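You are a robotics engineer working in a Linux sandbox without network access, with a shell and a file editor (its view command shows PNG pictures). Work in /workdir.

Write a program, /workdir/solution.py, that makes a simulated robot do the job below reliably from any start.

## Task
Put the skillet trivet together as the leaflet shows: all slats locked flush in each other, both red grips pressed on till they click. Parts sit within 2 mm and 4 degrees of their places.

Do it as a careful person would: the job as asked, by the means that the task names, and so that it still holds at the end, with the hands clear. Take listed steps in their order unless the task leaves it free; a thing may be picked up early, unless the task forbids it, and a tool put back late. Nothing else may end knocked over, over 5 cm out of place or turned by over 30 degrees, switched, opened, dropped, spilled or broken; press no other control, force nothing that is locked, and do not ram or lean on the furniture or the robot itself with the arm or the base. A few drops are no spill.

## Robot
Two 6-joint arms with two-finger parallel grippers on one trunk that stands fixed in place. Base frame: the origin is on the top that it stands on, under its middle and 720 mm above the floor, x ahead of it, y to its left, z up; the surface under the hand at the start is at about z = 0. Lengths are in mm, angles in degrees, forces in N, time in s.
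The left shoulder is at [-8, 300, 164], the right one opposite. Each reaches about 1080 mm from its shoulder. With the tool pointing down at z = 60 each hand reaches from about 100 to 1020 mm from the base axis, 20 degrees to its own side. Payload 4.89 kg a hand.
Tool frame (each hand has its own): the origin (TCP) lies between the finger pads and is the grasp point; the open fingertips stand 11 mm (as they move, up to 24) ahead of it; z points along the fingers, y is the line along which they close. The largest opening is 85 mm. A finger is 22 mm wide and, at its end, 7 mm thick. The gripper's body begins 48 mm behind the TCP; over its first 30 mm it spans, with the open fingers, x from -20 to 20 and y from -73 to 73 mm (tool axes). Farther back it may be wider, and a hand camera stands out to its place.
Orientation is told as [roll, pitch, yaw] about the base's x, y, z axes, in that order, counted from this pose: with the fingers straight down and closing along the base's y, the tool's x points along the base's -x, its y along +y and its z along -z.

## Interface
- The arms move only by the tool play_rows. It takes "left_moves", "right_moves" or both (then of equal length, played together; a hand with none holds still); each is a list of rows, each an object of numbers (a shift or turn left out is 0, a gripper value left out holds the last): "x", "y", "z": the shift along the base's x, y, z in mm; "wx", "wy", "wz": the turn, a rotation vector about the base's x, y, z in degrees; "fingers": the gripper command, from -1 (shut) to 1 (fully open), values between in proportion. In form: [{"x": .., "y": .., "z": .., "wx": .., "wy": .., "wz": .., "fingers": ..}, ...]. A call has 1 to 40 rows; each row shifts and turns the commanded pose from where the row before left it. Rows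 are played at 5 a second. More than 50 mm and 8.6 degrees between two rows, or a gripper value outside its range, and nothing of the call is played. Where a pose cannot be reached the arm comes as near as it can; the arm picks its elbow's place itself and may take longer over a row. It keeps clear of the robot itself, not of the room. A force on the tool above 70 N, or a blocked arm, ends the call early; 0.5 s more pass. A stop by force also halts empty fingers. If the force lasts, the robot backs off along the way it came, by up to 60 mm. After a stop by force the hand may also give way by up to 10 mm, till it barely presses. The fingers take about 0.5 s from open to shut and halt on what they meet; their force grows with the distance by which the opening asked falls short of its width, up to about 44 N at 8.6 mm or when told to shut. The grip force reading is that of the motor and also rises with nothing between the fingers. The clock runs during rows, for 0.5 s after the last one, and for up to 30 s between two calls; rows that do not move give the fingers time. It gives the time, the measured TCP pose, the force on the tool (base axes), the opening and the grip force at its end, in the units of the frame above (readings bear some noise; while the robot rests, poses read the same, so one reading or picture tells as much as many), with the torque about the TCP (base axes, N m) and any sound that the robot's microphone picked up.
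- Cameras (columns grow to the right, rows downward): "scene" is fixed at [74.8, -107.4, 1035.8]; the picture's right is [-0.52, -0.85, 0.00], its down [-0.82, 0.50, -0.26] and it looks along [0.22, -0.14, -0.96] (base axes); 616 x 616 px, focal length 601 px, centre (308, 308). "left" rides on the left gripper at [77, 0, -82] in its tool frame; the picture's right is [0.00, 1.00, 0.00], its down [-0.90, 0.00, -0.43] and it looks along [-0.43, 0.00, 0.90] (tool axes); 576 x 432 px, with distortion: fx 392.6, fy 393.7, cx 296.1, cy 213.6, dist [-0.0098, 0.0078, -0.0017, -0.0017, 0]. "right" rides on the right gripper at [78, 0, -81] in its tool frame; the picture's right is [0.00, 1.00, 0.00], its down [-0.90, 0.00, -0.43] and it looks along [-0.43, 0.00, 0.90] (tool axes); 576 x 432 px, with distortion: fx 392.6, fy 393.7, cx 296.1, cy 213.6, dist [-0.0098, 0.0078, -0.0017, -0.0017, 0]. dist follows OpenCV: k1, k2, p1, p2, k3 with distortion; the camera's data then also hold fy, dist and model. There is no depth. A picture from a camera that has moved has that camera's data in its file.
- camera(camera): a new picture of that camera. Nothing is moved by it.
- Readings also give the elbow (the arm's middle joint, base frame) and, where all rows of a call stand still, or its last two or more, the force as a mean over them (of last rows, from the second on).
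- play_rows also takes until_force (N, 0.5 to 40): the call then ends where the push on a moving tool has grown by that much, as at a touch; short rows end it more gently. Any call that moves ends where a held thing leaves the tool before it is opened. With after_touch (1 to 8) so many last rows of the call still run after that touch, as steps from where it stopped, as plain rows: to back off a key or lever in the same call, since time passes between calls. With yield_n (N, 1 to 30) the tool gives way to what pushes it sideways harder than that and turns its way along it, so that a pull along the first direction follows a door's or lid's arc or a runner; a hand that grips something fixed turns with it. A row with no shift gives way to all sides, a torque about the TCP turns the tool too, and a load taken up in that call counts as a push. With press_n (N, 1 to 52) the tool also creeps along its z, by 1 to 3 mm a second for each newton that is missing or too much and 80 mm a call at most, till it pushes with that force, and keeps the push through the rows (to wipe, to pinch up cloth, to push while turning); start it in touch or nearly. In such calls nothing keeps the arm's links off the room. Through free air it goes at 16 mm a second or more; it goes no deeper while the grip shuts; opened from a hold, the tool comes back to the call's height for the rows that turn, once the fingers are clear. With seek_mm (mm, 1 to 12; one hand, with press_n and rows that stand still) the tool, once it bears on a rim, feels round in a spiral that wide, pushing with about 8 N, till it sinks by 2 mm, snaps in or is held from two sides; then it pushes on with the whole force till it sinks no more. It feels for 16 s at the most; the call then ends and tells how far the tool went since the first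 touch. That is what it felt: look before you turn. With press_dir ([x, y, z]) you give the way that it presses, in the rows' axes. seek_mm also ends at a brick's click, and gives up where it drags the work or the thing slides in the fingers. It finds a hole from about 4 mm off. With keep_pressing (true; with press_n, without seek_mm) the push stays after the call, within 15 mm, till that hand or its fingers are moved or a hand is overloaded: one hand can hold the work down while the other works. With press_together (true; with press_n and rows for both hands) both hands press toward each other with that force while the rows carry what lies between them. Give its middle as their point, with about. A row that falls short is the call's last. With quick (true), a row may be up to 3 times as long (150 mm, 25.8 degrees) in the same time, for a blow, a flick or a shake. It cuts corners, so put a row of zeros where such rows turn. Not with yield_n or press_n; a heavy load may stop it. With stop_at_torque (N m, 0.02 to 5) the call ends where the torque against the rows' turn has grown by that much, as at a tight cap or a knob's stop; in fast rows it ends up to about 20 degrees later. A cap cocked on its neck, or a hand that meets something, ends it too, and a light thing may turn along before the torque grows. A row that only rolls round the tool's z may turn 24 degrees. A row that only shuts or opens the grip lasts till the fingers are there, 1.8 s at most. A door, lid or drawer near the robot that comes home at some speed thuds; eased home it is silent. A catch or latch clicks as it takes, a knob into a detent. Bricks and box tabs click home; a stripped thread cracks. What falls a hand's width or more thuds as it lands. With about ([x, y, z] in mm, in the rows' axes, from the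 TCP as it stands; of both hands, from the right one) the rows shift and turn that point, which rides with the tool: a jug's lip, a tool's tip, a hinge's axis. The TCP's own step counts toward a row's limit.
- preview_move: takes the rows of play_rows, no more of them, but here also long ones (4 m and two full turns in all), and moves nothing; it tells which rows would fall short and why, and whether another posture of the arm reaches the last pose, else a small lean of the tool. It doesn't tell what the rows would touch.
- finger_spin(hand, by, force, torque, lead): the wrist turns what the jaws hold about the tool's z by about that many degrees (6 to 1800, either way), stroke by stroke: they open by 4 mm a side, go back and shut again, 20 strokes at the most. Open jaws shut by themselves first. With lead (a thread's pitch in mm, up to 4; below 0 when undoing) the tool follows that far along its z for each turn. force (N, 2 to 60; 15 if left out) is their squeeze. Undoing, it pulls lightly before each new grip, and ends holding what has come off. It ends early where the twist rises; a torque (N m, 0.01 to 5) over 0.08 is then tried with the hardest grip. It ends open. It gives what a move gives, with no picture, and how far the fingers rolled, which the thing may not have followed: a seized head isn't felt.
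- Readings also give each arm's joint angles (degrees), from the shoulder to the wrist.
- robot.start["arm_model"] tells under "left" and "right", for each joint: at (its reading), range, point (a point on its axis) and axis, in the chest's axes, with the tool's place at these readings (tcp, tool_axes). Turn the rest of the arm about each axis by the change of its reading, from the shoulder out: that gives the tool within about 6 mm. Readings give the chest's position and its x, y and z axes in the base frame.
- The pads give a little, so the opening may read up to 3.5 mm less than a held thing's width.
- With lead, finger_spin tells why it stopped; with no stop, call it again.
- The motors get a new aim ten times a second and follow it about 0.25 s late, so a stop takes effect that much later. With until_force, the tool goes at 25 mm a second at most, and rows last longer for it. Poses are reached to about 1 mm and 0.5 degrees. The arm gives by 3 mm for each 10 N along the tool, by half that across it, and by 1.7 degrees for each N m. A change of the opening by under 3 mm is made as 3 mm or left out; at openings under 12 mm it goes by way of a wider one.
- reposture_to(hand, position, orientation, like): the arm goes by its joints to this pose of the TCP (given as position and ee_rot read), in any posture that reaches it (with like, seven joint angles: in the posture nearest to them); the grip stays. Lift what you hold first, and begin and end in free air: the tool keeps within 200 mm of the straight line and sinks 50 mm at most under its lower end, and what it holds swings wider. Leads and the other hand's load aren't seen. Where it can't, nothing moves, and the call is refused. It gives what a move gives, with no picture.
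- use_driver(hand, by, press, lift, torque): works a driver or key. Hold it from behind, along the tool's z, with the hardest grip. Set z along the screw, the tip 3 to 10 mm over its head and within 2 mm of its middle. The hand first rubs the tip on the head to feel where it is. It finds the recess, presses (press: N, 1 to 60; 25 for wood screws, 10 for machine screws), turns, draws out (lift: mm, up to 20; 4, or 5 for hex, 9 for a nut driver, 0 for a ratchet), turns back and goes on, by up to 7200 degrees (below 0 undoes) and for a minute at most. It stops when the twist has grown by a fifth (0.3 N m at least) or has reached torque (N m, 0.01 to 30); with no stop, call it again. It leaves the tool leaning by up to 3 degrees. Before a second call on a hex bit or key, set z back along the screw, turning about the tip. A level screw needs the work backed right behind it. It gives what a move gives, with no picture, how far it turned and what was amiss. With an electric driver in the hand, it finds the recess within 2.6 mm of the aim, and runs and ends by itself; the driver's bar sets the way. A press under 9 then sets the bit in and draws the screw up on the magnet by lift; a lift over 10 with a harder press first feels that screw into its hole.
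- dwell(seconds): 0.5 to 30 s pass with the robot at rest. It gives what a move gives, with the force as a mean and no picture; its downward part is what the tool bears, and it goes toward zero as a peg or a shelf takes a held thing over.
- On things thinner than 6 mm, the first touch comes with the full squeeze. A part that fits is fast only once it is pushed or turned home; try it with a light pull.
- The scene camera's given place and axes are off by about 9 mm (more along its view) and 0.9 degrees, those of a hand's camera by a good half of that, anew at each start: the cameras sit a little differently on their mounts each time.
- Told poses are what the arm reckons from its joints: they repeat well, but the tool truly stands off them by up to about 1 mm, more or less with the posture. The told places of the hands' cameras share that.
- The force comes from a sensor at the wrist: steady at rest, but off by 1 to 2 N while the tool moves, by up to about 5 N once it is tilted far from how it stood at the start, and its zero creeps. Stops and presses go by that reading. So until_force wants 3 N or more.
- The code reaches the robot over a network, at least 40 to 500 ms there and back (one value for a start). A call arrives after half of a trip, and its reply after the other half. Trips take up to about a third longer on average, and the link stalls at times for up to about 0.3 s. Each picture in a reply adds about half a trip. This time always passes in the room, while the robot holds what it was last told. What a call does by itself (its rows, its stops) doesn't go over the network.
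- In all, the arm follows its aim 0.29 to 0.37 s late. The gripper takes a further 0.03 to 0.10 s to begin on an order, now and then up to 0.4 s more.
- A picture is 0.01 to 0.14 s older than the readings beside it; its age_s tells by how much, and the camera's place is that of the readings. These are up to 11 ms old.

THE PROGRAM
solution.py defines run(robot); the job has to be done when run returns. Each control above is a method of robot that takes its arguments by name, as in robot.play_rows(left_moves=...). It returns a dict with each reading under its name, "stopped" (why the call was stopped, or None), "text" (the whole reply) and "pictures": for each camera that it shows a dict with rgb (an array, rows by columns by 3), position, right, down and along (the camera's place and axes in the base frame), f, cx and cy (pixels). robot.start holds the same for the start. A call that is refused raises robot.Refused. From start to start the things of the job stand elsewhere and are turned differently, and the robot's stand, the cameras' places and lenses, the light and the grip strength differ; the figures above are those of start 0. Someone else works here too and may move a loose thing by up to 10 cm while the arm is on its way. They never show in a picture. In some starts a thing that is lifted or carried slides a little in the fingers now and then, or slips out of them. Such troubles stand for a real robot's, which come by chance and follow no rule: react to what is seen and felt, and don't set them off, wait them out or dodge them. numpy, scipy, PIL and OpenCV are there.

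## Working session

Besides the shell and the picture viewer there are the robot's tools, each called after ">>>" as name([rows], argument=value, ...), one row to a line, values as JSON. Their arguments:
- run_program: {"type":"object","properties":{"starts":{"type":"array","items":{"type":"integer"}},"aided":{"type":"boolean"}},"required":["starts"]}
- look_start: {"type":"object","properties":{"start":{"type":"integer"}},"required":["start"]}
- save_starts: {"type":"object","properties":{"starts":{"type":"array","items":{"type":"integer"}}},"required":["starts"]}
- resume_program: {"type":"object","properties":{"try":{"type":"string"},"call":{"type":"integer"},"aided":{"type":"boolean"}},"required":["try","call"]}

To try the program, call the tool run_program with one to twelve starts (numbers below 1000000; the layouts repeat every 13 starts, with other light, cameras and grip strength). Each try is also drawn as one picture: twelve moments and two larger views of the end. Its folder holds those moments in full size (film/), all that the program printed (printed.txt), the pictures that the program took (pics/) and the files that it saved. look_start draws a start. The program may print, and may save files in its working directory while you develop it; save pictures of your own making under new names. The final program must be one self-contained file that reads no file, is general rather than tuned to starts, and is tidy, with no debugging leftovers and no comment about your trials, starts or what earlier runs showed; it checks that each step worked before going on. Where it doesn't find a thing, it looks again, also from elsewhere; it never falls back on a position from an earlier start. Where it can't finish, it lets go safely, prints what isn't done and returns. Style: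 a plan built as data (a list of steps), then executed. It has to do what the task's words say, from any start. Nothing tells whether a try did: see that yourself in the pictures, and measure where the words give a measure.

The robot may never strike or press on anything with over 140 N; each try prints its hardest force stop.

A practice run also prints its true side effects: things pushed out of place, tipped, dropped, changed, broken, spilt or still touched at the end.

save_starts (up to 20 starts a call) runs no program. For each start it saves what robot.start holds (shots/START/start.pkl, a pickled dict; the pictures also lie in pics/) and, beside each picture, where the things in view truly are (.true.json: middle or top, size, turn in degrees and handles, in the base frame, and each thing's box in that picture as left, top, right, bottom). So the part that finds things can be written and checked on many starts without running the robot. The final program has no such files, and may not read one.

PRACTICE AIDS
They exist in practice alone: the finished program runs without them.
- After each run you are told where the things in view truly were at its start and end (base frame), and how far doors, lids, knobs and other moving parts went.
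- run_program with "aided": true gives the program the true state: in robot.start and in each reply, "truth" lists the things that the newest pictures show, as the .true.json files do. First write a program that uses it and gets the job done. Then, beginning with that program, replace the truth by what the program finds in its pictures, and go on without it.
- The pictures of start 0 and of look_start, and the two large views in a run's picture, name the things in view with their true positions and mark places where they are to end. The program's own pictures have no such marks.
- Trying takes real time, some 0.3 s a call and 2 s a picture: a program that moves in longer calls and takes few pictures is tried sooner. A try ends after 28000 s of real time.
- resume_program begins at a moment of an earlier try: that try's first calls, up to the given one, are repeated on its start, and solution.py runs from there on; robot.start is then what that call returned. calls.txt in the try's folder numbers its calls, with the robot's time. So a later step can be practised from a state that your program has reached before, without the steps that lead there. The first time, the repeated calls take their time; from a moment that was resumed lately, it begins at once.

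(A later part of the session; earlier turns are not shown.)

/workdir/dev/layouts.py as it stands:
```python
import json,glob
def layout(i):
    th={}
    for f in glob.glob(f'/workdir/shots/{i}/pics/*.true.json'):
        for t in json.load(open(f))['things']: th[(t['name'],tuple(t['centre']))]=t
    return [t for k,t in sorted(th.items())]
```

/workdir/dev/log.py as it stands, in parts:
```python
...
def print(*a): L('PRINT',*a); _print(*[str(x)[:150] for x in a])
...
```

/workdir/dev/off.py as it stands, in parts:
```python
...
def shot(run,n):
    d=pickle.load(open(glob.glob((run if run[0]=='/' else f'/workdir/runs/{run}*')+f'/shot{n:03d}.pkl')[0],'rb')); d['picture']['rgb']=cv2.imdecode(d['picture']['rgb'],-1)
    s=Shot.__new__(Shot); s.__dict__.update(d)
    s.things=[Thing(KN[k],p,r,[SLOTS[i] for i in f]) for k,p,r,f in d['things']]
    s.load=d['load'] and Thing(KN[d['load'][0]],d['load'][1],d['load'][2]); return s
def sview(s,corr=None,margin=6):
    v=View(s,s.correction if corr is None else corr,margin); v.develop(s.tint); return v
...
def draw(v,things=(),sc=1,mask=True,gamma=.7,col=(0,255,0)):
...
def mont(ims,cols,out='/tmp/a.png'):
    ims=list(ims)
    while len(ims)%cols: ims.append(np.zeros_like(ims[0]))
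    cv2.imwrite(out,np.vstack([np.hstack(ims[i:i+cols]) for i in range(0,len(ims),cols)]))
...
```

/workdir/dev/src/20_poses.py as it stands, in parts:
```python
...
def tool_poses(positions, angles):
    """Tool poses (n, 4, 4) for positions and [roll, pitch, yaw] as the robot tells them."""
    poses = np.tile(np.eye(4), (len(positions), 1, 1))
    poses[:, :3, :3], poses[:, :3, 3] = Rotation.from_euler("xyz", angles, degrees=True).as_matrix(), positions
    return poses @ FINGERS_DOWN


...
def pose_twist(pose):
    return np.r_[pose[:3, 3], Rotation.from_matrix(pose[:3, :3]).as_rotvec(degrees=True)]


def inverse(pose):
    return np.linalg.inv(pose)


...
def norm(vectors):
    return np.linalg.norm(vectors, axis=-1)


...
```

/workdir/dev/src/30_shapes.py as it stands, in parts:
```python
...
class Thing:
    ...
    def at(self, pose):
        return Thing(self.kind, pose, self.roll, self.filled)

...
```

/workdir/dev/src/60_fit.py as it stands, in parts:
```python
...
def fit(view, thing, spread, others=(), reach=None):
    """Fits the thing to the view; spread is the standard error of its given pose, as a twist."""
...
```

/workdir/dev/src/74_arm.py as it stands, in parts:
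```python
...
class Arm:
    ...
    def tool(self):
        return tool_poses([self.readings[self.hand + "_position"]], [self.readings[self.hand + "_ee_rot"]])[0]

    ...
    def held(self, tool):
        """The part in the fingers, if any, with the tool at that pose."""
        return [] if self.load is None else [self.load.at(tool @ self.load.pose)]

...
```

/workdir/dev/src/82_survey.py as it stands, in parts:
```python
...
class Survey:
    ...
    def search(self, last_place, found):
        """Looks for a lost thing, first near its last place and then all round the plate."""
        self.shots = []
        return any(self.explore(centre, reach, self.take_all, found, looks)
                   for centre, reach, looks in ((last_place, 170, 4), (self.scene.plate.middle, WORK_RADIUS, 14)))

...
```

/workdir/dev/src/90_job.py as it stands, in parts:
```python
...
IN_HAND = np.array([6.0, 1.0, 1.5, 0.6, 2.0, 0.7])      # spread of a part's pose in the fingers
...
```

>>> run_program(starts=[4,7], aided=true)

```text
start 4: the program ran to its end; ended at 538 s after 292 calls; force stops 0; side effects: tv dark3 is still touched; picture: runs/010_start4/film.png
truly, at the start (base frame, mm): trivet plate middle [267.0, -60.0, 10.0], turned -90.0 degrees; short pale slat middle [151.0, 193.0, 11.0], turned -66.0 degrees; short dark slat middle [272.0, -317.0, 11.0], turned -91.0 degrees; long pale slat middle [227.0, -343.0, 11.0], turned -85.0 degrees; long dark slat middle [29.0, 190.0, 11.0], turned 129.0 degrees; long pale slat middle [286.0, 271.0, 11.0], turned -87.0 degrees; long dark slat middle [190.0, -354.0, 11.0], turned -90.0 degrees; long pale slat middle [319.0, -358.0, 11.0], turned -93.0 degrees; long dark slat middle [319.0, 234.0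, 11.0], turned -90.0 degrees; long pale slat middle [362.0, 234.0, 11.0], turned -90.0 degrees; long dark slat middle [363.0, -372.0, 11.0], turned -93.0 degrees; short pale slat middle [52.0, -170.0, 11.0], turned 28.0 degrees; short dark slat middle [231.0, 281.0, 11.0], turned -85.0 degrees; trivet grip middle [493.0, 292.0, 10.0], turned 26.0 degrees; trivet grip middle [450.0, -322.0, 10.0], turned 156.0 degrees; leaflet middle [559.0, -6.0, 133.0], turned -90.0 degrees
truly, at the end (base frame, mm): trivet plate middle [267.0, -60.0, 10.0], turned -90.0 degrees; short pale slat middle [352.0, -60.0, 19.0], turned -90.0 degrees; short dark slat middle [272.0, -317.0, 11.0], turned -91.0 degrees; long pale slat middle [284.0, -60.0, 19.0], turned -90.0 degrees; long dark slat middle [29.0, 190.0, 11.0], turned 129.0 degrees; long pale slat middle [318.0, -60.0, 19.0], turned -90.0 degrees; long dark slat middle [190.0, -354.0, 11.0], turned -90.0 degrees; long pale slat middle [250.0, -60.0, 19.0], turned -90.0 degrees; long dark slat middle [268.0, -9.0, 49.0], turned 180.0 degrees; long pale slat middle [216.0, -60.0, 19.0], turned -90.0 degrees; short pale slat middle [182.0, -60.0, 19.0], turned 90.0 degrees; short dark slat middle [231.0, 281.0, 11.0], turned -85.0 degrees; trivet grip middle [493.0, 292.0, 10.0], turned 26.0 degrees; trivet grip middle [450.0, -322.0, 10.0], turned 156.0 degrees; leaflet middle [559.0, -6.0, 133.0], turned -90.0 degrees; wing nut middle [222.0, 393.0, 10.0], turned -20.0 degrees
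seat part 4, a long pale slat: the long pale slat didn't go into its slot
seat part 4, a long pale slat: the long pale slat doesn't sit well in the fingers
seat part 7, a long dark slat: the long dark slat doesn't sit well in the fingers
seat part 7, a long dark slat: the long dark slat doesn't sit well in the fingers
seat part 7, a long dark slat: the long dark slat doesn't sit well in the fingers
seat part 7, a long dark slat: the long dark slat doesn't sit well in the fingers
seat part 7, a long dark slat: the long dark slat doesn't sit well in the fingers
seat part 7, a long dark slat: the long dark slat doesn't sit well in the fingers
seat part 7, a long dark slat: the long dark slat doesn't sit well in the fingers
seat part 7, a long dark slat: the long dark slat doesn't sit well in the fingers
Not done: seat part 7, a long dark slat; seat part 8, a long dark slat; seat part 9, a long dark slat; seat part 10, a long dark slat; seat part 11, a short dar
52 shots; real 996 cpu 39

start 7: the program ran to its end; ended at 473 s after 288 calls; force stops 0; side effects: tv pale5 is still touched; picture: runs/010_start7/film.png
truly, at the start (base frame, mm): trivet plate middle [312.0, -115.0, 10.0], turned -91.0 degrees; short pale slat middle [230.0, 166.0, 11.0], turned 103.0 degrees; short dark slat middle [312.0, -444.0, 11.0], turned -89.0 degrees; long pale slat middle [256.0, -408.0, 11.0], turned 96.0 degrees; long dark slat middle [170.0, 204.0, 11.0], turned -90.0 degrees; long pale slat middle [318.0, 227.0, 11.0], turned -91.0 degrees; long pale slat middle [371.0, -425.0, 11.0], turned -96.0 degrees; long dark slat middle [360.0, 191.0, 11.0], turned -91.0 degrees; long pale slat middle [412.0, 184.0, 11.0], turned -90.0 degrees; long dark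 slat middle [412.0, -404.0, 11.0], turned -90.0 degrees; short pale slat middle [209.0, -396.0, 11.0], turned -86.0 degrees; short dark slat middle [107.0, 14.0, 11.0], turned 96.0 degrees; trivet grip middle [455.0, 111.0, 10.0], turned 176.0 degrees; trivet grip middle [455.0, -428.0, 10.0], turned 176.0 degrees; leaflet middle [604.0, -94.0, 133.0], turned -95.0 degrees; pillar middle [427.0, 370.0, 75.0], turned -90.0 degrees
truly, at the end (base frame, mm): trivet plate middle [312.0, -115.0, 10.0], turned -91.0 degrees; short pale slat middle [398.0, -117.0, 19.0], turned 89.0 degrees; long pale slat middle [329.0, -115.0, 19.0], turned 89.0 degrees; long dark slat middle [170.0, 204.0, 11.0], turned -90.0 degrees; long pale slat middle [261.0, -114.0, 19.0], turned -91.0 degrees; long dark slat middle [63.0, -156.0, 11.0], turned 92.0 degrees; long pale slat middle [295.0, -115.0, 19.0], turned -91.0 degrees; long dark slat middle [360.0, 191.0, 11.0], turned -91.0 degrees; long pale slat middle [364.0, -116.0, 19.0], turned -91.0 degrees; long dark slat middle [412.0, -404.0, 11.0], turned -90.0 degrees; short pale slat middle [226.0, -126.0, 51.0], turned -91.0 degrees; short dark slat middle [107.0, 14.0, 11.0], turned 96.0 degrees; trivet grip middle [455.0, 111.0, 10.0], turned 176.0 degrees; trivet grip middle [455.0, -428.0, 10.0], turned 176.0 degrees; leaflet middle [604.0, -94.0, 133.0], turned -95.0 degrees; wing nut middle [272.0, 343.0, 10.0], turned -20.0 degrees
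seat part 3, a long pale slat: the long pale slat didn't go into its slot
seat part 4, a long pale slat: the long pale slat doesn't sit well in the fingers
seat part 4, a long pale slat: the long pale slat doesn't sit well in the fingers
seat part 4, a long pale slat: the long pale slat doesn't sit well in the fingers
seat part 5, a short pale slat: the short pale slat didn't go into its slot
seat part 6, a short pale slat: the short pale slat isn't where it lay
seat part 6, a short pale slat: the short pale slat doesn't sit well in the fingers
seat part 6, a short pale slat: the short pale slat doesn't sit well in the fingers
seat part 6, a short pale slat: the short pale slat doesn't sit well in the fingers
seat part 6, a short pale slat: the short pale slat doesn't sit well in the fingers
seat part 6, a short pale slat: the short pale slat doesn't sit well in the fingers
seat part 6, a short pale slat: the short pale slat doesn't sit well in the fingers
seat part 6, a short pale slat: the short pale slat doesn't sit well in the fingers
Not done: seat part 6, a short pale slat; seat part 7, a long dark slat; seat part 8, a long dark slat; seat part 9, a long dark slat; seat part 10, a long dark
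53 shots; real 839 cpu 48
```

```bash
cd /workdir; sed -n '/SURVEY done/,$p' runs/010_start4/log.txt | cut -c1-190 | head -150
```

```text
[82|172] SURVEY done 14
[83|175]   l 3  [642.0, 632.2, 379.6] [-0.1, -0.1, -96.3] F [0.1, -0.4, 0.1] gap 26.1  
[83|175]   route left [321.7, -323.2, 71.2, 0.0, 0.0, -93.3] None False 0.3s
[84|178]   r 3  [25.8, 140.7, 338.6] [-0.1, 24.2, 136.2] F [-0.3, 0.8, 0.9] gap 26.1  
[84|178]   make_way left False 1.3s
[84|178]   route right [362.6, 267.7, 71.2, 0.0, 0.0, -90.0] 3 True 0.1s
[86|185]   r 22  [275.2, 95.7, 80.5] [0.0, -0.1, -5.0] F [0.0, 0.3, 0.6] gap 26.1  
[88|189]   r 12  [361.9, 267.5, 71.3] [-0.2, 0.0, -90.1] F [0.3, 0.2, 0.2] gap 26.1  
[89|189] SHOT 23 right [362.7, 268.1, 71.5, -0.1, -0.0, -90.1]
[89|189]    plate None known [-0.68 -1.57 -3.31  0.14  0.32  0.32] 0.43
[89|189]    parts 3 of 14 hints 1 0.2s
[89|189]    - lps(362.6,233.7,11.0)@-90.0
[90|192]   r 8 {'until_force': 8} [362.1, 268.2, 33.3] [-0.2, 0.1, -90.0] F [0.7, 0.4, 0.1] gap 26.1  
[91|194]   r 3  [362.0, 268.1, 33.7] [-0.2, 0.1, -90.0] F [0.1, 0.8, -0.2] gap 12.1  
[92|196]   r 3  [362.1, 268.2, 70.9] [-0.2, 0.1, -90.0] F [0.5, 0.1, -0.2] gap 12.1  
[92|196] PICKED right lps(362.6,233.7,11.0)@-90.0 cost 8.2 grasp [-34.0, 0.0, 22.2, 0.0, 0.0, 0.0] open 26
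[94|200]   r 12  [216.8, -26.9, 70.2] [0.0, 0.0, -90.0] F [0.2, 0.9, -0.9] gap 12.1  
[95|200] SHOT 24 right [217.4, -25.9, 69.9, 0.1, -0.1, -90.1]
[95|200]    load [-33.8, -0.6, 21.1, 0.0, -0.1, 0.1]
[95|200]    plate 0.25 0.97 p(267.8,-60.3,4.0)@-90.0 err[0.8, -0.3, 0.0] known [-0.62 -1.81 -3.28  0.12  0.31  0.32] 0.34
[96|202]   r 2  [216.8, -26.7, 70.2] [0.0, 0.0, -90.0] F [-0.1, 1.1, -0.9] gap 12.1  
[97|203]   r 2  [216.0, -26.6, 70.1] [0.0, 0.0, -90.0] F [0.6, 1.0, -0.1] gap 12.1  
[98|205]   r 2  [216.0, -26.6, 70.1] [0.5, -0.5, -89.5] F [0.3, -0.2, -0.1] gap 12.1  
[99|206]   r 2  [216.2, -26.7, 70.1] [0.0, 0.0, -90.0] F [0.4, 0.1, 0.5] gap 12.1  
[99|206] AIM 0 [216.2, -26.8, 40.3, 0.0, -0.1, -89.9] now [216.2, -26.7, 70.1, 0.0, 0.0, -90.0]
[100|210]   r 11 {'until_force': 12} [215.9, -26.6, 41.1] [0.0, 0.6, -90.0] F [-0.6, 1.0, 4.3] gap 12.1  
[101|212]   r 3  [215.8, -26.6, 41.1] [0.0, 0.6, -90.0] F [0.6, 0.8, -0.1] gap 21.8  
[102|213]   r 2  [215.8, -26.6, 63.2] [0.0, 0.1, -90.0] F [-0.1, -0.9, 0.6] gap 21.8  
[103|215]   r 3  [215.8, -26.5, 63.1] [0.0, 0.1, -90.0] F [0.2, -0.6, 0.5] gap 0.0  
[104|217]   r 2  [215.7, -60.5, 63.1] [0.0, 0.1, -90.0] F [1.3, 0.7, -0.2] gap 0.0  
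[105|220]   r 15 {'until_force': 15} [216.0, -60.4, 54.0] [0.0, 0.0, -90.0] F [0.7, 0.0, 1.9] gap 0.0 stopped in row 9 (right hand): the force on the tool changed by as much as was asked; th
[106|221]   r 2  [216.0, -60.7, 67.4] [0.0, 0.1, -90.0] F [0.3, 0.4, 0.1] gap 0.0  
[106|221] PRESS proud 0.05 False
[106|221]   route right [351.3, -50.0, 230.0, 0.0, 24.0, 50.0] 3 False 0.0s
[108|224]   r 6  [225.9, 14.3, 77.8] [-0.3, 0.0, -51.5] F [0.2, -0.6, 0.5] gap 0.0  
[110|229]   r 17  [351.6, -50.3, 229.8] [0.3, 24.1, 50.1] F [-0.2, 1.2, 0.2] gap 0.0  
[111|229] SHOT 25 right [352.0, -51.2, 229.8, 0.2, 24.1, 49.9]
[111|229]    plate 0.91 0.95 p(267.6,-60.6,4.0)@-90.0 err[0.6, -0.6, 0.0] known [-0.51 -1.88 -3.27  0.11  0.3   0.32] 0.33
[111|229]    parts 1 of 13 hints 3 0.2s
[111|229] CHECK 0 1.00 0.89 ends 2,0 [ 0.18  0.17 -0.14 -0.02 -0.04 -0.01]
[111|229]   route left [321.7, -323.2, 71.2, 0.0, 0.0, -93.3] 3 False 0.3s
[113|234]   r 9  [567.0, -235.5, 380.4] [0.0, -0.1, 18.2] F [0.0, 0.3, 0.4] gap 0.0  
[113|234]   make_way right True 0.5s
[115|240]   l 24  [300.6, -185.5, 340.2] [0.2, 0.0, -95.2] F [0.4, -0.2, -0.2] gap 26.1  
[117|244]   l 8  [321.7, -323.2, 71.4] [-0.2, -0.1, -93.5] F [0.3, -0.3, 0.3] gap 26.1  
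[118|244] SHOT 26 left [321.8, -321.7, 71.2, -0.1, -0.1, -93.3]
[118|244]    plate None known [ 4.85  0.41  0.97  0.38 -0.34  0.01] 0.49
[118|244]    parts 4 of 13 hints 1 0.3s
[118|244]    - lps(319.7,-357.5,11.0)@86.6
[119|247]   l 8 {'until_force': 8} [322.0, -323.3, 33.1] [-0.2, 0.0, -93.3] F [0.3, -0.5, 0.2] gap 26.1  
[120|249]   l 3  [322.0, -323.3, 33.4] [-0.2, -0.1, -93.3] F [-0.1, 0.0, 0.8] gap 12.1  
[121|251]   l 3  [321.8, -323.3, 70.8] [-0.2, 0.0, -93.3] F [0.6, -0.3, -0.5] gap 12.1  
[121|251] PICKED left lps(319.7,-357.5,11.0)@86.6 cost 8.2 grasp [34.0, -0.0, 22.2, 0.0, 0.0, 180.0] open 26
[123|255]   l 12  [250.6, -25.9, 71.2] [-0.1, -0.2, -89.9] F [0.5, -0.4, 0.3] gap 12.1  
[124|255] SHOT 27 left [250.8, -24.3, 71.4, 0.0, -0.2, -89.9]
[124|255]    load [34.9, 0.9, 22.3, 0.1, 0.3, -179.9]
[124|255]    plate 0.36 0.95 p(268.0,-60.0,4.0)@-90.0 err[1.0, -0.0, -0.0] known [ 4.44  0.65  0.99  0.41 -0.29  0.02] 0.35
[125|257]   l 2  [250.6, -26.1, 71.1] [-0.1, 0.3, -89.9] F [0.8, 0.1, 0.0] gap 12.1  
[126|258]   l 2  [250.8, -25.0, 71.1] [-0.1, 0.3, -89.9] F [0.7, -0.3, 0.0] gap 12.1  
[127|260]   l 2  [250.6, -24.9, 71.9] [0.4, 0.4, -89.9] F [0.6, -0.6, -0.2] gap 12.1  
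[128|261]   l 2  [249.6, -24.8, 70.4] [-0.1, 0.4, -90.4] F [0.9, -0.9, -0.2] gap 12.1  
[128|261] AIM 1 [250.4, -25.1, 41.7, 0.0, 0.3, -89.9] now [249.6, -24.8, 70.4, -0.1, 0.4, -90.4]
[129|264]   l 11 {'until_force': 12} [249.9, -25.2, 41.7] [-0.1, 0.1, -90.3] F [0.3, -3.7, 1.0] gap 12.1  
[130|266]   l 3  [249.8, -25.2, 41.0] [-0.1, 0.1, -90.3] F [0.5, -0.4, 0.2] gap 21.8  
[131|268]   l 2  [249.7, -25.0, 64.0] [-0.1, 0.0, -90.3] F [0.2, -0.3, -0.3] gap 21.8  
[132|270]   l 3  [249.7, -25.0, 63.9] [-0.1, 0.1, -90.3] F [0.4, -0.3, -0.3] gap 0.0  
[133|271]   l 2  [249.8, -60.2, 63.9] [-0.1, 0.1, -90.3] F [0.8, -0.4, 0.5] gap 0.0  
[134|274]   l 15 {'until_force': 15} [249.8, -60.0, 53.8] [-0.1, 0.0, -90.3] F [0.7, -0.2, 1.4] gap 0.0 stopped in row 10 (left hand): the force on the tool changed by as much as was asked; 
[135|276]   l 2  [249.9, -60.0, 67.7] [-0.1, 0.0, -90.3] F [0.2, 0.0, 0.5] gap 0.0  
[135|276] PRESS proud -0.15 False
[137|281]   l 16  [245.4, -46.6, 229.6] [0.1, 24.1, 177.8] F [0.2, 0.5, 0.9] gap 0.0  
[138|281] SHOT 28 left [246.5, -45.1, 229.8, 0.2, 24.2, 177.9]
[138|281]    plate 0.80 0.96 p(267.6,-59.6,4.0)@-90.0 err[0.6, 0.4, 0.0] known [ 4.49  0.65  1.01  0.41 -0.3   0.02] 0.34
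[138|281]    parts 2 of 12 hints 3 0.2s
[138|281] CHECK 1 0.91 0.88 ends 2,0 [-0.54 -0.13 -0.15 -0.    0.01 -0.1 ]
[139|284]   l 3  [245.4, -46.6, 229.4] [0.1, 24.1, 177.8] F [-0.4, 0.4, 0.6] gap 20.7  
[141|288]   l 17  [224.9, -309.0, 71.0] [0.0, 0.1, -85.1] F [0.0, -0.1, 0.2] gap 20.7  
[142|288] SHOT 29 left [225.2, -307.6, 71.2, 0.1, 0.1, -85.1]
[142|288]    plate None known [ 4.52  0.64  1.01  0.41 -0.3   0.02] 0.33
[142|288]    parts 3 of 12 hints 0 0.2s
[142|288]    - lps(227.9,-343.0,11.0)@94.5
[143|292]   l 8 {'until_force': 8} [225.1, -309.3, 34.0] [0.0, 0.1, -85.2] F [0.3, -0.2, 0.8] gap 20.7  
[144|294]   l 3  [225.0, -309.2, 34.1] [0.0, 0.1, -85.2] F [-0.2, 0.2, 0.9] gap 12.1  
[145|296]   l 3  [225.6, -308.8, 70.5] [0.0, 0.1, -85.2] F [-0.2, -0.3, -0.6] gap 12.1  
[145|296] PICKED left lps(227.9,-343.0,11.0)@94.5 cost 11.1 grasp [34.0, -0.0, 22.2, 0.0, 0.0, 180.0] open 21
[147|300]   l 12  [284.4, -25.6, 71.8] [-0.2, -0.2, -90.0] F [0.6, -0.5, 0.0] gap 12.1  
[148|300] SHOT 30 left [284.3, -24.3, 72.2, -0.2, -0.3, -90.0]
[148|300]    load [34.8, 0.8, 22.8, 0.0, 0.3, -179.8]
[148|300]    plate 0.41 0.96 p(267.8,-59.7,4.0)@-90.0 err[0.8, 0.3, 0.0] known [ 4.35  0.62  1.    0.41 -0.29  0.01] 0.27
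[149|302]   l 2  [284.3, -25.7, 71.5] [0.3, 0.3, -90.0] F [0.2, -0.3, -0.2] gap 12.1  
[150|303]   l 2  [284.2, -24.6, 72.8] [0.2, 0.3, -90.0] F [0.1, -0.3, -0.1] gap 12.1  
[151|305]   l 2  [284.1, -25.8, 71.2] [-0.2, 0.3, -89.5] F [0.6, -0.1, -0.2] gap 12.1  
[152|306]   l 2  [284.1, -24.7, 72.1] [-0.2, 0.4, -90.0] F [0.3, -0.2, -0.2] gap 12.1  
[152|306] AIM 2 [284.3, -25.3, 42.1, 0.1, 0.3, -89.8] now [284.1, -24.7, 72.1, -0.2, 0.4, -90.0]
[153|310]   l 11 {'until_force': 12} [284.2, -25.3, 42.1] [-0.2, 0.1, -90.0] F [-0.8, -3.0, 6.3] gap 12.1  
[154|311]   l 3  [284.6, -25.3, 40.0] [-0.2, 0.1, -90.0] F [0.5, -0.1, 0.6] gap 21.8  
[155|313]   l 2  [284.0, -24.7, 64.1] [-0.1, 0.5, -90.0] F [0.4, 0.0, -0.1] gap 21.8  
[156|315]   l 3  [284.0, -24.9, 64.1] [-0.1, 0.5, -90.0] F [0.4, -0.1, 0.1] gap 0.0  
[157|316]   l 2  [284.4, -60.0, 63.9] [-0.1, 0.5, -90.0] F [0.7, 0.3, 0.7] gap 0.0  
[158|319]   l 15 {'until_force': 15} [284.5, -60.2, 53.8] [-0.1, 0.5, -90.0] F [0.5, 0.0, 1.9] gap 0.0 stopped in row 10 (left hand): the force on the tool changed by as much as was asked; t
[159|320]   l 2  [284.3, -60.0, 67.4] [-0.1, 0.5, -90.0] F [0.4, -0.5, 0.2] gap 0.0  
[159|320] PRESS proud -0.22 False
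[161|325]   l 11  [268.6, -49.0, 230.8] [0.2, 11.9, -155.9] F [-0.1, -0.3, 0.2] gap 0.0  
[162|325] SHOT 31 left [269.5, -47.4, 230.8, 0.3, 11.9, -155.8]
[162|325]    plate 0.88 0.94 p(267.9,-59.5,4.0)@-90.0 err[0.9, 0.5, 0.0] known [ 4.38  0.66  1.01  0.42 -0.29  0.01] 0.27
[162|325]    parts 3 of 11 hints 4 0.2s
[162|325] CHECK 2 1.00 0.89 ends 2,0 [-0.38  0.12 -0.15 -0.01  0.07 -0.03]
[163|328]   r 3  [567.2, -235.1, 380.2] [-0.1, -0.1, 18.3] F [-0.4, 0.2, 0.8] gap 20.7  
[163|328]   route right [284.7, 304.9, 71.2, 0.0, 0.0, -87.1] 3 False 0.0s
[165|332]   l 11  [491.9, 262.4, 379.8] [-0.1, -0.2, -110.0] F [0.8, -0.4, 0.4] gap 0.0  
[165|332]   make_way left True 0.7s
[167|336]   r 14  [324.8, 138.9, 151.7] [0.1, 0.0, -81.5] F [0.4, -0.6, 0.4] gap 20.7  
[169|339]   r 6  [285.3, 305.2, 70.5] [-0.1, 0.0, -87.2] F [0.6, 0.5, 0.5] gap 20.7  
[170|339] SHOT 32 right [285.8, 305.5, 70.5, -0.0, 0.0, -87.2]
[170|339]    plate None known [-0.57 -1.77 -3.23  0.12  0.31  0.31] 0.33
[170|339]    parts 3 of 11 hints 0 0.2s
[170|339]    - lps(286.5,271.0,11.0)@92.9
[171|342]   r 8 {'until_force': 8} [285.5, 305.0, 33.7] [-0.1, 0.1, -87.2] F [0.5, 0.6, 0.2] gap 20.7  
[172|344]   r 3  [285.5, 305.1, 34.0] [-0.1, 0.2, -87.2] F [0.1, 0.7, 1.7] gap 12.1  
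[173|346]   r 3  [285.4, 305.1, 70.3] [-0.1, 0.1, -87.2] F [0.4, 0.0, -0.6] gap 12.1  
[173|346] PICKED right lps(286.5,271.0,11.0)@92.9 cost 12.3 grasp [34.0, -0.0, 22.2, 0.0, 0.0, 180.0] open 21
[175|350]   r 13  [319.4, -26.3, 71.6] [-0.1, -0.2, -89.9] F [0.1, 1.4, 1.1] gap 12.1  
[176|350] SHOT 33 right [319.6, -25.5, 71.5, -0.0, -0.3, -90.1]
[176|350]    load [33.5, 0.7, 21.7, 0.0, 0.2, -179.8]
[176|350]    plate 0.39 0.94 p(267.8,-59.9,4.0)@-90.0 err[0.8, 0.1, 0.0] known [-0.55 -1.74 -3.24  0.13  0.31  0.31] 0.28
[177|352]   r 2  [317.3, -26.0, 71.3] [0.4, 0.4, -89.5] F [0.1, 0.6, 0.5] gap 12.1  
[178|354]   r 2  [318.5, -27.1, 70.3] [-0.1, -0.2, -90.0] F [0.2, 0.1, -0.2] gap 12.1  
[179|355]   r 2  [317.5, -26.1, 71.3] [-0.1, -0.1, -90.0] F [0.8, 0.2, -0.3] gap 12.1  
[180|357]   r 2  [318.7, -27.0, 71.0] [-0.1, 0.4, -89.5] F [0.6, -0.3, -0.4] gap 12.1  
[180|357] AIM 3 [318.0, -26.6, 40.8, 0.0, 0.1, -89.8] now [318.7, -27.0, 71.0, -0.1, 0.4, -89.5]
[181|360]   r 11 {'until_force': 12} [318.0, -26.4, 43.5] [-0.2, -0.2, -89.8] F [0.6, 0.6, 0.3] gap 12.1 stopped in row 11 (right hand): the force on the tool changed by as much as was asked
[181|360] PRINT seat part 4, a long pale slat: the long pale slat didn't go into its slot
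[182|362]   r 2  [317.7, -26.7, 72.5] [-0.2, 0.3, -89.8] F [-0.2, 0.6, -0.2] gap 12.1  
[184|364]   r 2  [318.7, -26.7, 70.2] [0.3, 0.3, -89.8] F [0.2, 0.9, 0.3] gap 12.1  
[185|364] SHOT 34 right [319.3, -26.0, 70.3, 0.4, 0.3, -89.8]
[185|364] PRINT seat part 4, a long pale slat: the long pale slat doesn't sit well in the fingers
[187|366]   r 2  [318.0, -26.5, 71.1] [-0.2, -0.2, -89.8] F [-0.2, 0.6, -0.5] gap 12.1  
[188|366] SHOT 35 right [318.3, -25.8, 71.1, -0.1, -0.2, -89.9]
[188|366]    load [34.5, 0.7, 22.6, 0.0, 0.9, -179.8]
[188|366]    plate 0.39 0.95 p(267.6,-59.9,4.0)@-90.0 err[0.6, 0.1, -0.0] known [-0.55 -1.65 -3.24  0.15  0.31  0.31] 0.27
[189|368]   r 2  [317.9, -25.6, 70.9] [0.3, 0.9, -89.8] F [0.6, 0.3, -0.1] gap 12.1  
[190|370]   r 2  [317.9, -25.6, 71.8] [0.3, 0.9, -89.8] F [-0.2, -0.3, 0.0] gap 12.1  
[190|370] AIM 3 [317.9, -25.5, 41.7, 0.0, 0.9, -89.9] now [317.9, -25.6, 71.8, 0.3, 0.9, -89.8]
[191|373]   r 11 {'until_force': 12} [317.7, -25.9, 41.7] [0.2, 0.5, -89.9] F [-0.9, -0.9, 4.6] gap 12.1  
[192|376]   r 3  [317.7, -25.9, 41.7] [0.2, 0.5, -89.9] F [0.7, 0.5, 0.2] gap 21.8  
[193|377]   r 2  [317.9, -26.0, 62.8] [0.2, 1.0, -89.9] F [0.3, 0.9, -0.3] gap 21.8  
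[194|379]   r 3  [317.9, -25.9, 62.7] [0.2, 1.0, -89.9] F [0.5, 0.9, -0.3] gap 0.0  
[195|380]   r 2  [317.7, -59.4, 63.7] [0.2, 1.1, -89.9] F [0.9, 0.6, 0.8] gap 0.0  
[196|383]   r 15 {'until_force': 15} [317.9, -60.0, 54.3] [0.2, 1.0, -89.9] F [0.3, 1.0, 2.4] gap 0.0 stopped in row 10 (right hand): the force on the tool changed by as much as was asked; t
[197|385]   r 2  [317.6, -60.1, 68.0] [0.2, 1.0, -89.9] F [0.3, 0.5, 0.4] gap 0.0  
```

View /workdir/runs/010_start4/film.png

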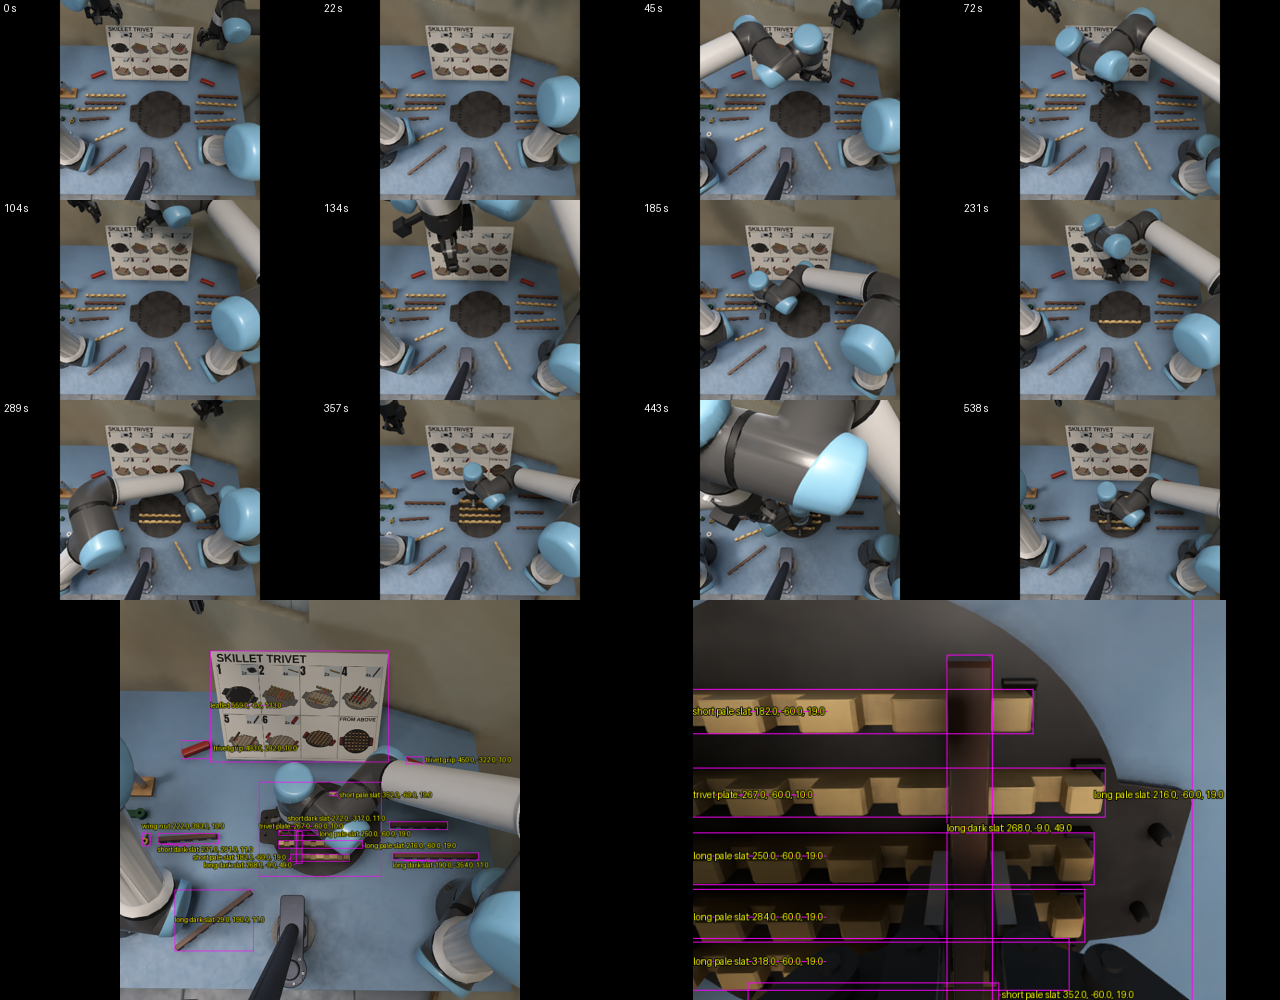

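```bash
cd /workdir && cat > /tmp/t.py <<'E'
exec(open('/workdir/dev/off.py').read())
e=pickle.load(open('/workdir/runs/007_start3/log.pkl','rb'))
r=[x for x in e if x[1]!='scene'][2][2]
print({k:(v if k not in('pictures','truth') else '..') for k,v in r.items()})
print({k:v for k,v in list(r['pictures'].values())[0].items() if k!='rgb'})
import re
for run in ('010_start4','010_start7'):
    lines=open(f'/workdir/runs/{run}/log.txt').read().split('\n'); last={}; D={'left':[],'right':[]}
    for l in lines:
        m=re.match(r'\[\d+\|\d+\]   ([lr]) \d+ (\{.*?\})? ?(\[.*?\]) (\[.*?\])',l)
        if m: last[m[1]]=tool_poses([eval(m[3])],[eval(m[4])])[0]
        m=re.search(r'SHOT (\d+) (\w+)',l)
        if m and m[2][0] in last: D[m[2]].append((last[m[2][0]],shot(run,int(m[1])).told))
    for h,d in D.items():
        A=np.concatenate([np.c_[T[:3,:3],np.eye(3)] for T,C in d]); b=np.concatenate([C[:3,3]-T[:3,3] for T,C in d])
        x=np.linalg.lstsq(A,b,rcond=None)[0]; print(run,h,len(d),x,'res',(A@x-b).reshape(-1,3).std(0))
        x=np.linalg.lstsq(A[:,:3],b,rcond=None)[0]; print('   no offset',x,'res',(A[:,:3]@x-b).reshape(-1,3).std(0))
        M=[inverse(T)@C for T,C in d]; print('   rot',np.array([pose_twist(inverse(M[0])@m)[3:] for m in M]).std(0))
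E
OMP_NUM_THREADS=1 python3 /tmp/t.py
```

```text
{'stopped': None, 'text': 'taken', 'taken': '', 'truth': '..', 'pictures': '..'}
{'position': array([303.4, -41.5, 420.2]), 'right': array([-0.,  1.,  0.]), 'down': array([0.9 , 0.  , 0.43]), 'along': array([ 0.43,  0.  , -0.9 ]), 'f': 392.6, 'cx': 296.1, 'cy': 213.6, 'fy': 393.7, 'dist': array([-0.01,  0.01, -0.  , -0.  ,  0.  ]), 'model': 'radial', 'age_s': 0.029}
010_start4 left 22 [ 76.92   0.01 -81.66   0.74   0.69  -1.1 ] res [0.18 0.2  0.19]
   no offset [ 76.87   0.32 -80.6 ] res [0.33 0.32 0.2 ]
   rot [0.05 0.06 0.07]
010_start4 right 30 [ 76.91  -0.06 -81.61   0.68   0.07  -0.21] res [0.18 0.22 0.18]
   no offset [ 76.74   0.04 -81.4 ] res [0.22 0.26 0.17]
   rot [0.05 0.05 0.05]
010_start7 left 29 [ 76.88  -0.03 -81.26  -0.49   0.77  -0.61] res [0.16 0.16 0.13]
   no offset [ 77.29  -0.3  -80.74] res [0.33 0.35 0.19]
   rot [0.03 0.04 0.04]
010_start7 right 24 [ 76.92  -0.03 -81.61   0.09   0.54  -0.19] res [0.21 0.21 0.21]
   no offset [ 77.02   0.05 -81.43] res [0.24 0.23 0.21]
   rot [0.03 0.03 0.04]
```

```bash
cd /workdir && sed -n '/SURVEY done/,$p' runs/010_start7/log.txt | grep -E "PRINT|load|AIM|PICKED|PRESS|CHECK|until_force': 12|SHOT|STAG|\+|  - " | cut -c1-150 | head -120
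```

```text
[92|179] SHOT 22 right [410.9, 218.5, 70.6, -0.3, 0.1, -89.9]
[93|181]    - lps(411.6,184.2,11.0)@90.0
[96|187] PICKED right lps(411.6,184.2,11.0)@90.0 cost 6.5 grasp [34.0, -0.0, 22.2, 0.0, 0.0, 180.0] open 26
[99|191] SHOT 23 right [363.2, -80.5, 71.5, -0.2, -0.3, -91.3]
[99|191]    load [33.8, 0.6, 22.0, 0.0, 0.1, -179.8]
[103|196] AIM 0 [363.3, -82.0, 41.3, 0.0, 0.1, -91.1] now [363.4, -81.3, 70.6, 0.2, 0.2, -90.9]
[104|200]   r 11 {'until_force': 12} [363.9, -81.8, 41.1] [0.2, 0.2, -90.9] F [-0.7, 0.0, 4.4] gap 11.9  
[110|210] PRESS proud -0.39 False
[113|215] SHOT 24 right [375.9, -129.5, 179.3, -0.1, 23.9, 26.2]
[113|215] CHECK 0 0.97 0.88 ends 2,0 [ 0.08 -0.02 -0.15 -0.01  0.03  0.04]
[121|228] SHOT 25 left [252.1, -373.1, 71.4, -0.2, -0.2, -84.2]
[121|228]    - lps(256.0,-407.2,11.0)@95.9
[124|235] PICKED left lps(256.0,-407.2,11.0)@95.9 cost 7.7 grasp [34.0, -0.0, 22.2, 0.0, 0.0, 180.0] open 26
[127|239] SHOT 26 left [329.3, -79.7, 70.9, -0.0, 0.4, -91.0]
[127|239]    load [33.9, 1.0, 21.6, 0.1, -0.5, -179.9]
[131|244] AIM 1 [329.0, -80.8, 41.0, 0.1, -0.6, -91.0] now [328.8, -81.3, 71.1, 0.2, -0.6, -90.9]
[132|248]   l 11 {'until_force': 12} [329.6, -81.1, 42.8] [0.3, -0.9, -91.1] F [1.8, 3.8, 10.1] gap 11.9  
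[139|260] PRESS proud -0.2 False
[142|264] SHOT 27 left [359.7, -109.9, 180.0, -0.0, 24.0, -9.4]
[142|264] CHECK 1 1.00 0.84 ends 2,0 [-0.31  0.2  -0.34 -0.   -0.04  0.01]
[146|271] SHOT 28 left [374.0, -388.9, 70.7, 0.2, 0.2, -96.4]
[146|271]    - lps(371.1,-423.7,11.0)@83.7
[149|277] PICKED left lps(371.1,-423.7,11.0)@83.7 cost 6.8 grasp [34.0, -0.0, 22.2, 0.0, 0.0, 180.0] open 26
[152|281] SHOT 29 left [294.7, -80.1, 71.7, -0.1, 0.1, -91.3]
[152|281]    load [34.6, 1.1, 20.7, 0.1, -0.4, -179.9]
[154|284] AIM 2 [294.8, -79.5, 40.2, 0.1, -0.4, -91.0] now [294.9, -79.5, 69.7, 0.0, -0.4, -90.8]
[155|287]   l 11 {'until_force': 12} [295.6, -79.2, 42.4] [0.1, -0.7, -90.9] F [2.0, 3.1, 8.2] gap 11.9  
[155|287] PRINT seat part 3, a long pale slat: the long pale slat didn't go into its slot
[160|292] SHOT 30 left [293.4, -78.7, 69.2, -0.0, -0.3, -90.8]
[160|292]    load [34.8, 1.2, 22.6, 0.1, -0.2, -179.8]
[164|297] AIM 2 [294.7, -79.1, 41.8, 0.1, -0.3, -90.7] now [294.3, -78.7, 71.0, 0.0, -0.3, -90.8]
[165|301]   l 11 {'until_force': 12} [295.6, -79.3, 42.3] [0.1, -0.6, -90.9] F [2.4, 2.4, 4.9] gap 11.9  
[171|311] PRESS proud -0.08 False
[176|319] SHOT 31 left [352.1, -100.5, 230.0, -0.0, 24.0, 0.2]
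[176|319] CHECK 2 1.00 0.85 ends 2,0 [-0.17  0.18 -0.22 -0.   -0.03 -0.05]
[184|332] SHOT 32 right [318.7, 260.9, 71.7, -0.3, 0.1, -91.7]
[184|332]    - lps(318.1,226.6,11.0)@88.5
[187|338] PICKED right lps(318.1,226.6,11.0)@88.5 cost 9.5 grasp [34.0, -0.0, 22.2, 0.0, 0.0, 180.0] open 26
[190|342] SHOT 33 right [261.3, -78.5, 71.3, -0.2, -0.0, -91.4]
[190|342] PRINT seat part 4, a long pale slat: the long pale slat doesn't sit well in the fingers
[193|344] SHOT 34 right [261.1, -78.6, 71.2, 0.4, 0.1, -90.9]
[193|344] PRINT seat part 4, a long pale slat: the long pale slat doesn't sit well in the fingers
[196|346] SHOT 35 right [261.4, -78.2, 72.0, -0.2, 0.0, -91.4]
[196|346] PRINT seat part 4, a long pale slat: the long pale slat doesn't sit well in the fingers
[199|348] SHOT 36 right [262.0, -78.1, 72.1, -0.1, 0.0, -91.4]
[199|348]    load [33.4, 0.5, 22.3, 0.0, 0.1, -179.9]
[201|352] AIM 3 [261.0, -80.2, 41.6, 0.0, 0.1, -91.0] now [260.9, -80.3, 71.4, -0.1, 0.1, -90.9]
[202|355]   r 11 {'until_force': 12} [261.3, -80.2, 41.9] [0.3, 0.1, -90.9] F [-1.6, -1.4, 7.3] gap 11.9  
[208|365] PRESS proud -0.09 False
[213|372] SHOT 37 right [347.2, -48.8, 231.2, 0.2, 23.6, 47.9]
[213|372] CHECK 3 1.00 0.85 ends 2,0 [ 0.11 -0.07 -0.01  0.02 -0.01  0.05]
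[217|378] SHOT 38 right [230.5, 167.4, 71.9, -0.0, 0.0, 102.7]
[217|378]    - sps(229.9,166.4,11.0)@102.9
[220|384] PICKED right sps(229.9,166.4,11.0)@102.9 cost 5.1 grasp [0.0, 0.0, 22.2, 0.0, 0.0, 0.0] open 26
[223|388] SHOT 39 right [397.8, -115.3, 71.6, -0.1, 0.1, 89.1]
[223|388]    load [0.6, -0.6, 23.3, 0.0, -0.5, 0.1]
[227|394] AIM 4 [397.4, -115.3, 42.5, 0.1, -0.5, 89.0] now [397.9, -115.1, 72.7, 0.1, -0.4, 88.8]
[228|398]   r 11 {'until_force': 12} [397.2, -115.8, 45.0] [0.1, -0.4, 88.8] F [0.1, -0.3, 0.7] gap 11.9 stopped in row 11 (right hand): the force on 
[228|398] PRINT seat part 5, a short pale slat: the short pale slat didn't go into its slot
[232|401] SHOT 40 right [398.8, -114.4, 72.5, 0.0, -0.4, 89.3]
[232|401]    load [0.7, -0.7, 23.7, 0.0, 1.0, 0.0]
[236|407] AIM 4 [397.5, -115.4, 42.9, 0.0, 1.0, 89.0] now [397.5, -114.7, 73.4, -0.2, 0.9, 89.0]
[237|410]   r 11 {'until_force': 12} [397.5, -115.3, 44.7] [-0.2, 0.7, 88.9] F [-2.8, -2.1, 10.5] gap 11.9  
[244|422] PRESS proud -0.58 False
[247|425] SHOT 41 right [308.1, -105.7, 230.3, 0.0, 24.2, 63.5]
[247|425] CHECK 4 0.88 1.00 ends 1,0 [ 0.04 -0.34  0.05 -0.01  0.   -0.06]
[253|436] SHOT 42 left [205.4, -354.0, 73.2, -0.0, -20.0, -86.0]
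[253|436]    - sps(209.3,-395.6,11.0)@-86.0
[253|436] PRINT seat part 6, a short pale slat: the short pale slat isn't where it lay
[258|444] SHOT 43 left [240.1, -344.0, 339.3, 0.1, -0.0, -121.2]
[258|444]    + sps(209.2,-395.5,11.0)@-85.9 err[0.2, 0.5, 0.1]
[261|448] SHOT 44 left [205.0, -353.9, 74.0, -0.0, -19.9, -85.9]
[261|448]    - sps(209.2,-395.3,11.0)@-86.0
[264|454] PICKED left sps(209.2,-395.3,11.0)@-86.0 cost 21.8 grasp [-40.9, 0.0, 24.5, 0.0, -20.0, 0.0] open 26
[267|458] SHOT 45 left [226.7, -71.1, 73.6, 0.0, -19.9, -90.9]
[267|458] PRINT seat part 6, a short pale slat: the short pale slat doesn't sit well in the fingers
[270|460] SHOT 46 left [227.4, -71.0, 73.2, 0.1, -20.4, -91.4]
[270|460]    load [-27.7, -0.9, 26.3, 0.0, -21.0, 0.2]
[273|462] SHOT 47 left [225.0, -83.7, 75.2, 0.2, -20.8, -91.0]
[273|462] PRINT seat part 6, a short pale slat: the short pale slat doesn't sit well in the fingers
[276|464] SHOT 48 left [226.1, -84.1, 75.0, 0.2, -20.8, -91.0]
[276|464] PRINT seat part 6, a short pale slat: the short pale slat doesn't sit well in the fingers
[279|467] SHOT 49 left [226.1, -84.0, 75.1, -0.3, -20.9, -91.3]
[279|467] PRINT seat part 6, a short pale slat: the short pale slat doesn't sit well in the fingers
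[282|469] SHOT 50 left [225.3, -84.1, 74.8, 0.2, -21.2, -91.2]
[282|469] PRINT seat part 6, a short pale slat: the short pale slat doesn't sit well in the fingers
[285|471] SHOT 51 left [226.1, -84.0, 76.0, 0.2, -21.2, -91.2]
[285|471] PRINT seat part 6, a short pale slat: the short pale slat doesn't sit well in the fingers
[288|473] SHOT 52 left [225.2, -83.8, 74.8, 0.1, -20.7, -91.1]
[288|473] PRINT seat part 6, a short pale slat: the short pale slat doesn't sit well in the fingers
[288|473] PRINT Not done: seat part 6, a short pale slat; seat part 7, a long dark slat; seat part 8, a long dark slat; seat part 9, a long dark slat;
```

```bash
cd /workdir && cat > /tmp/t.py <<'E'
exec(open('/workdir/dev/off.py').read())
ims=[]
for run,n in (('010_start7',33),('010_start7',42),('010_start7',45),('010_start7',47),('010_start4',34),('010_start4',44)):
    s=shot(run,n); v=sview(s)
    if s.load: held=s.load.at(v.tool@s.load.pose); r=fit(v,held,IN_HAND,reach=(22,2.5,3,1.5))
    else: held=min(s.things,key=lambda t:norm(t.middle-v.tool[:3,3])); r=fit(v,held,(1,1,.5,.2,.2,.5),reach=(4,4,1,2))
    print(n,r.in_view,r.support,r.ends_found,r.ends_missing,pose_twist(inverse(held.pose)@r.thing.pose),r.spread)
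    ims.append(draw(v,[r.thing],gamma=.6))
mont(ims,3)
E
OMP_NUM_THREADS=1 python3 /tmp/t.py
```

```text
33 0.39361702127659576 0.8543322414292631 0 1 [ 0.44 -0.42 -0.1   0.03  0.18 -0.13] [0.36 0.56 0.51 0.6  0.89 0.38]
42 1.0 0.9126515562473051 1 1 [-0.21 -0.05  0.21 -0.   -0.13 -0.03] [0.56 0.12 0.37 0.2  0.16 0.14]
45 0.5606060606060606 0.6115360939138104 0 2 [ 0.54  0.99  0.47 -0.07  0.07 -0.13] [2.13 0.22 1.   0.6  0.58 0.18]
47 0.5606060606060606 0.5543568414113661 1 1 [-1.19 -0.1  -1.64  0.01  2.07 -0.3 ] [1.61 0.26 0.97 0.59 0.64 0.22]
34 0.3829787234042553 0.8310853451626911 0 1 [-0.33 -0.07  0.28  0.01  0.73  0.04] [0.4  0.56 0.55 0.6  0.91 0.38]
44 0.27049180327868855 0.5214773348046915 1 0 [ 1.17  0.29 -0.01 -0.02 -0.11 -0.08] [0.56 0.61 1.43 0.6  1.65 0.43]
```

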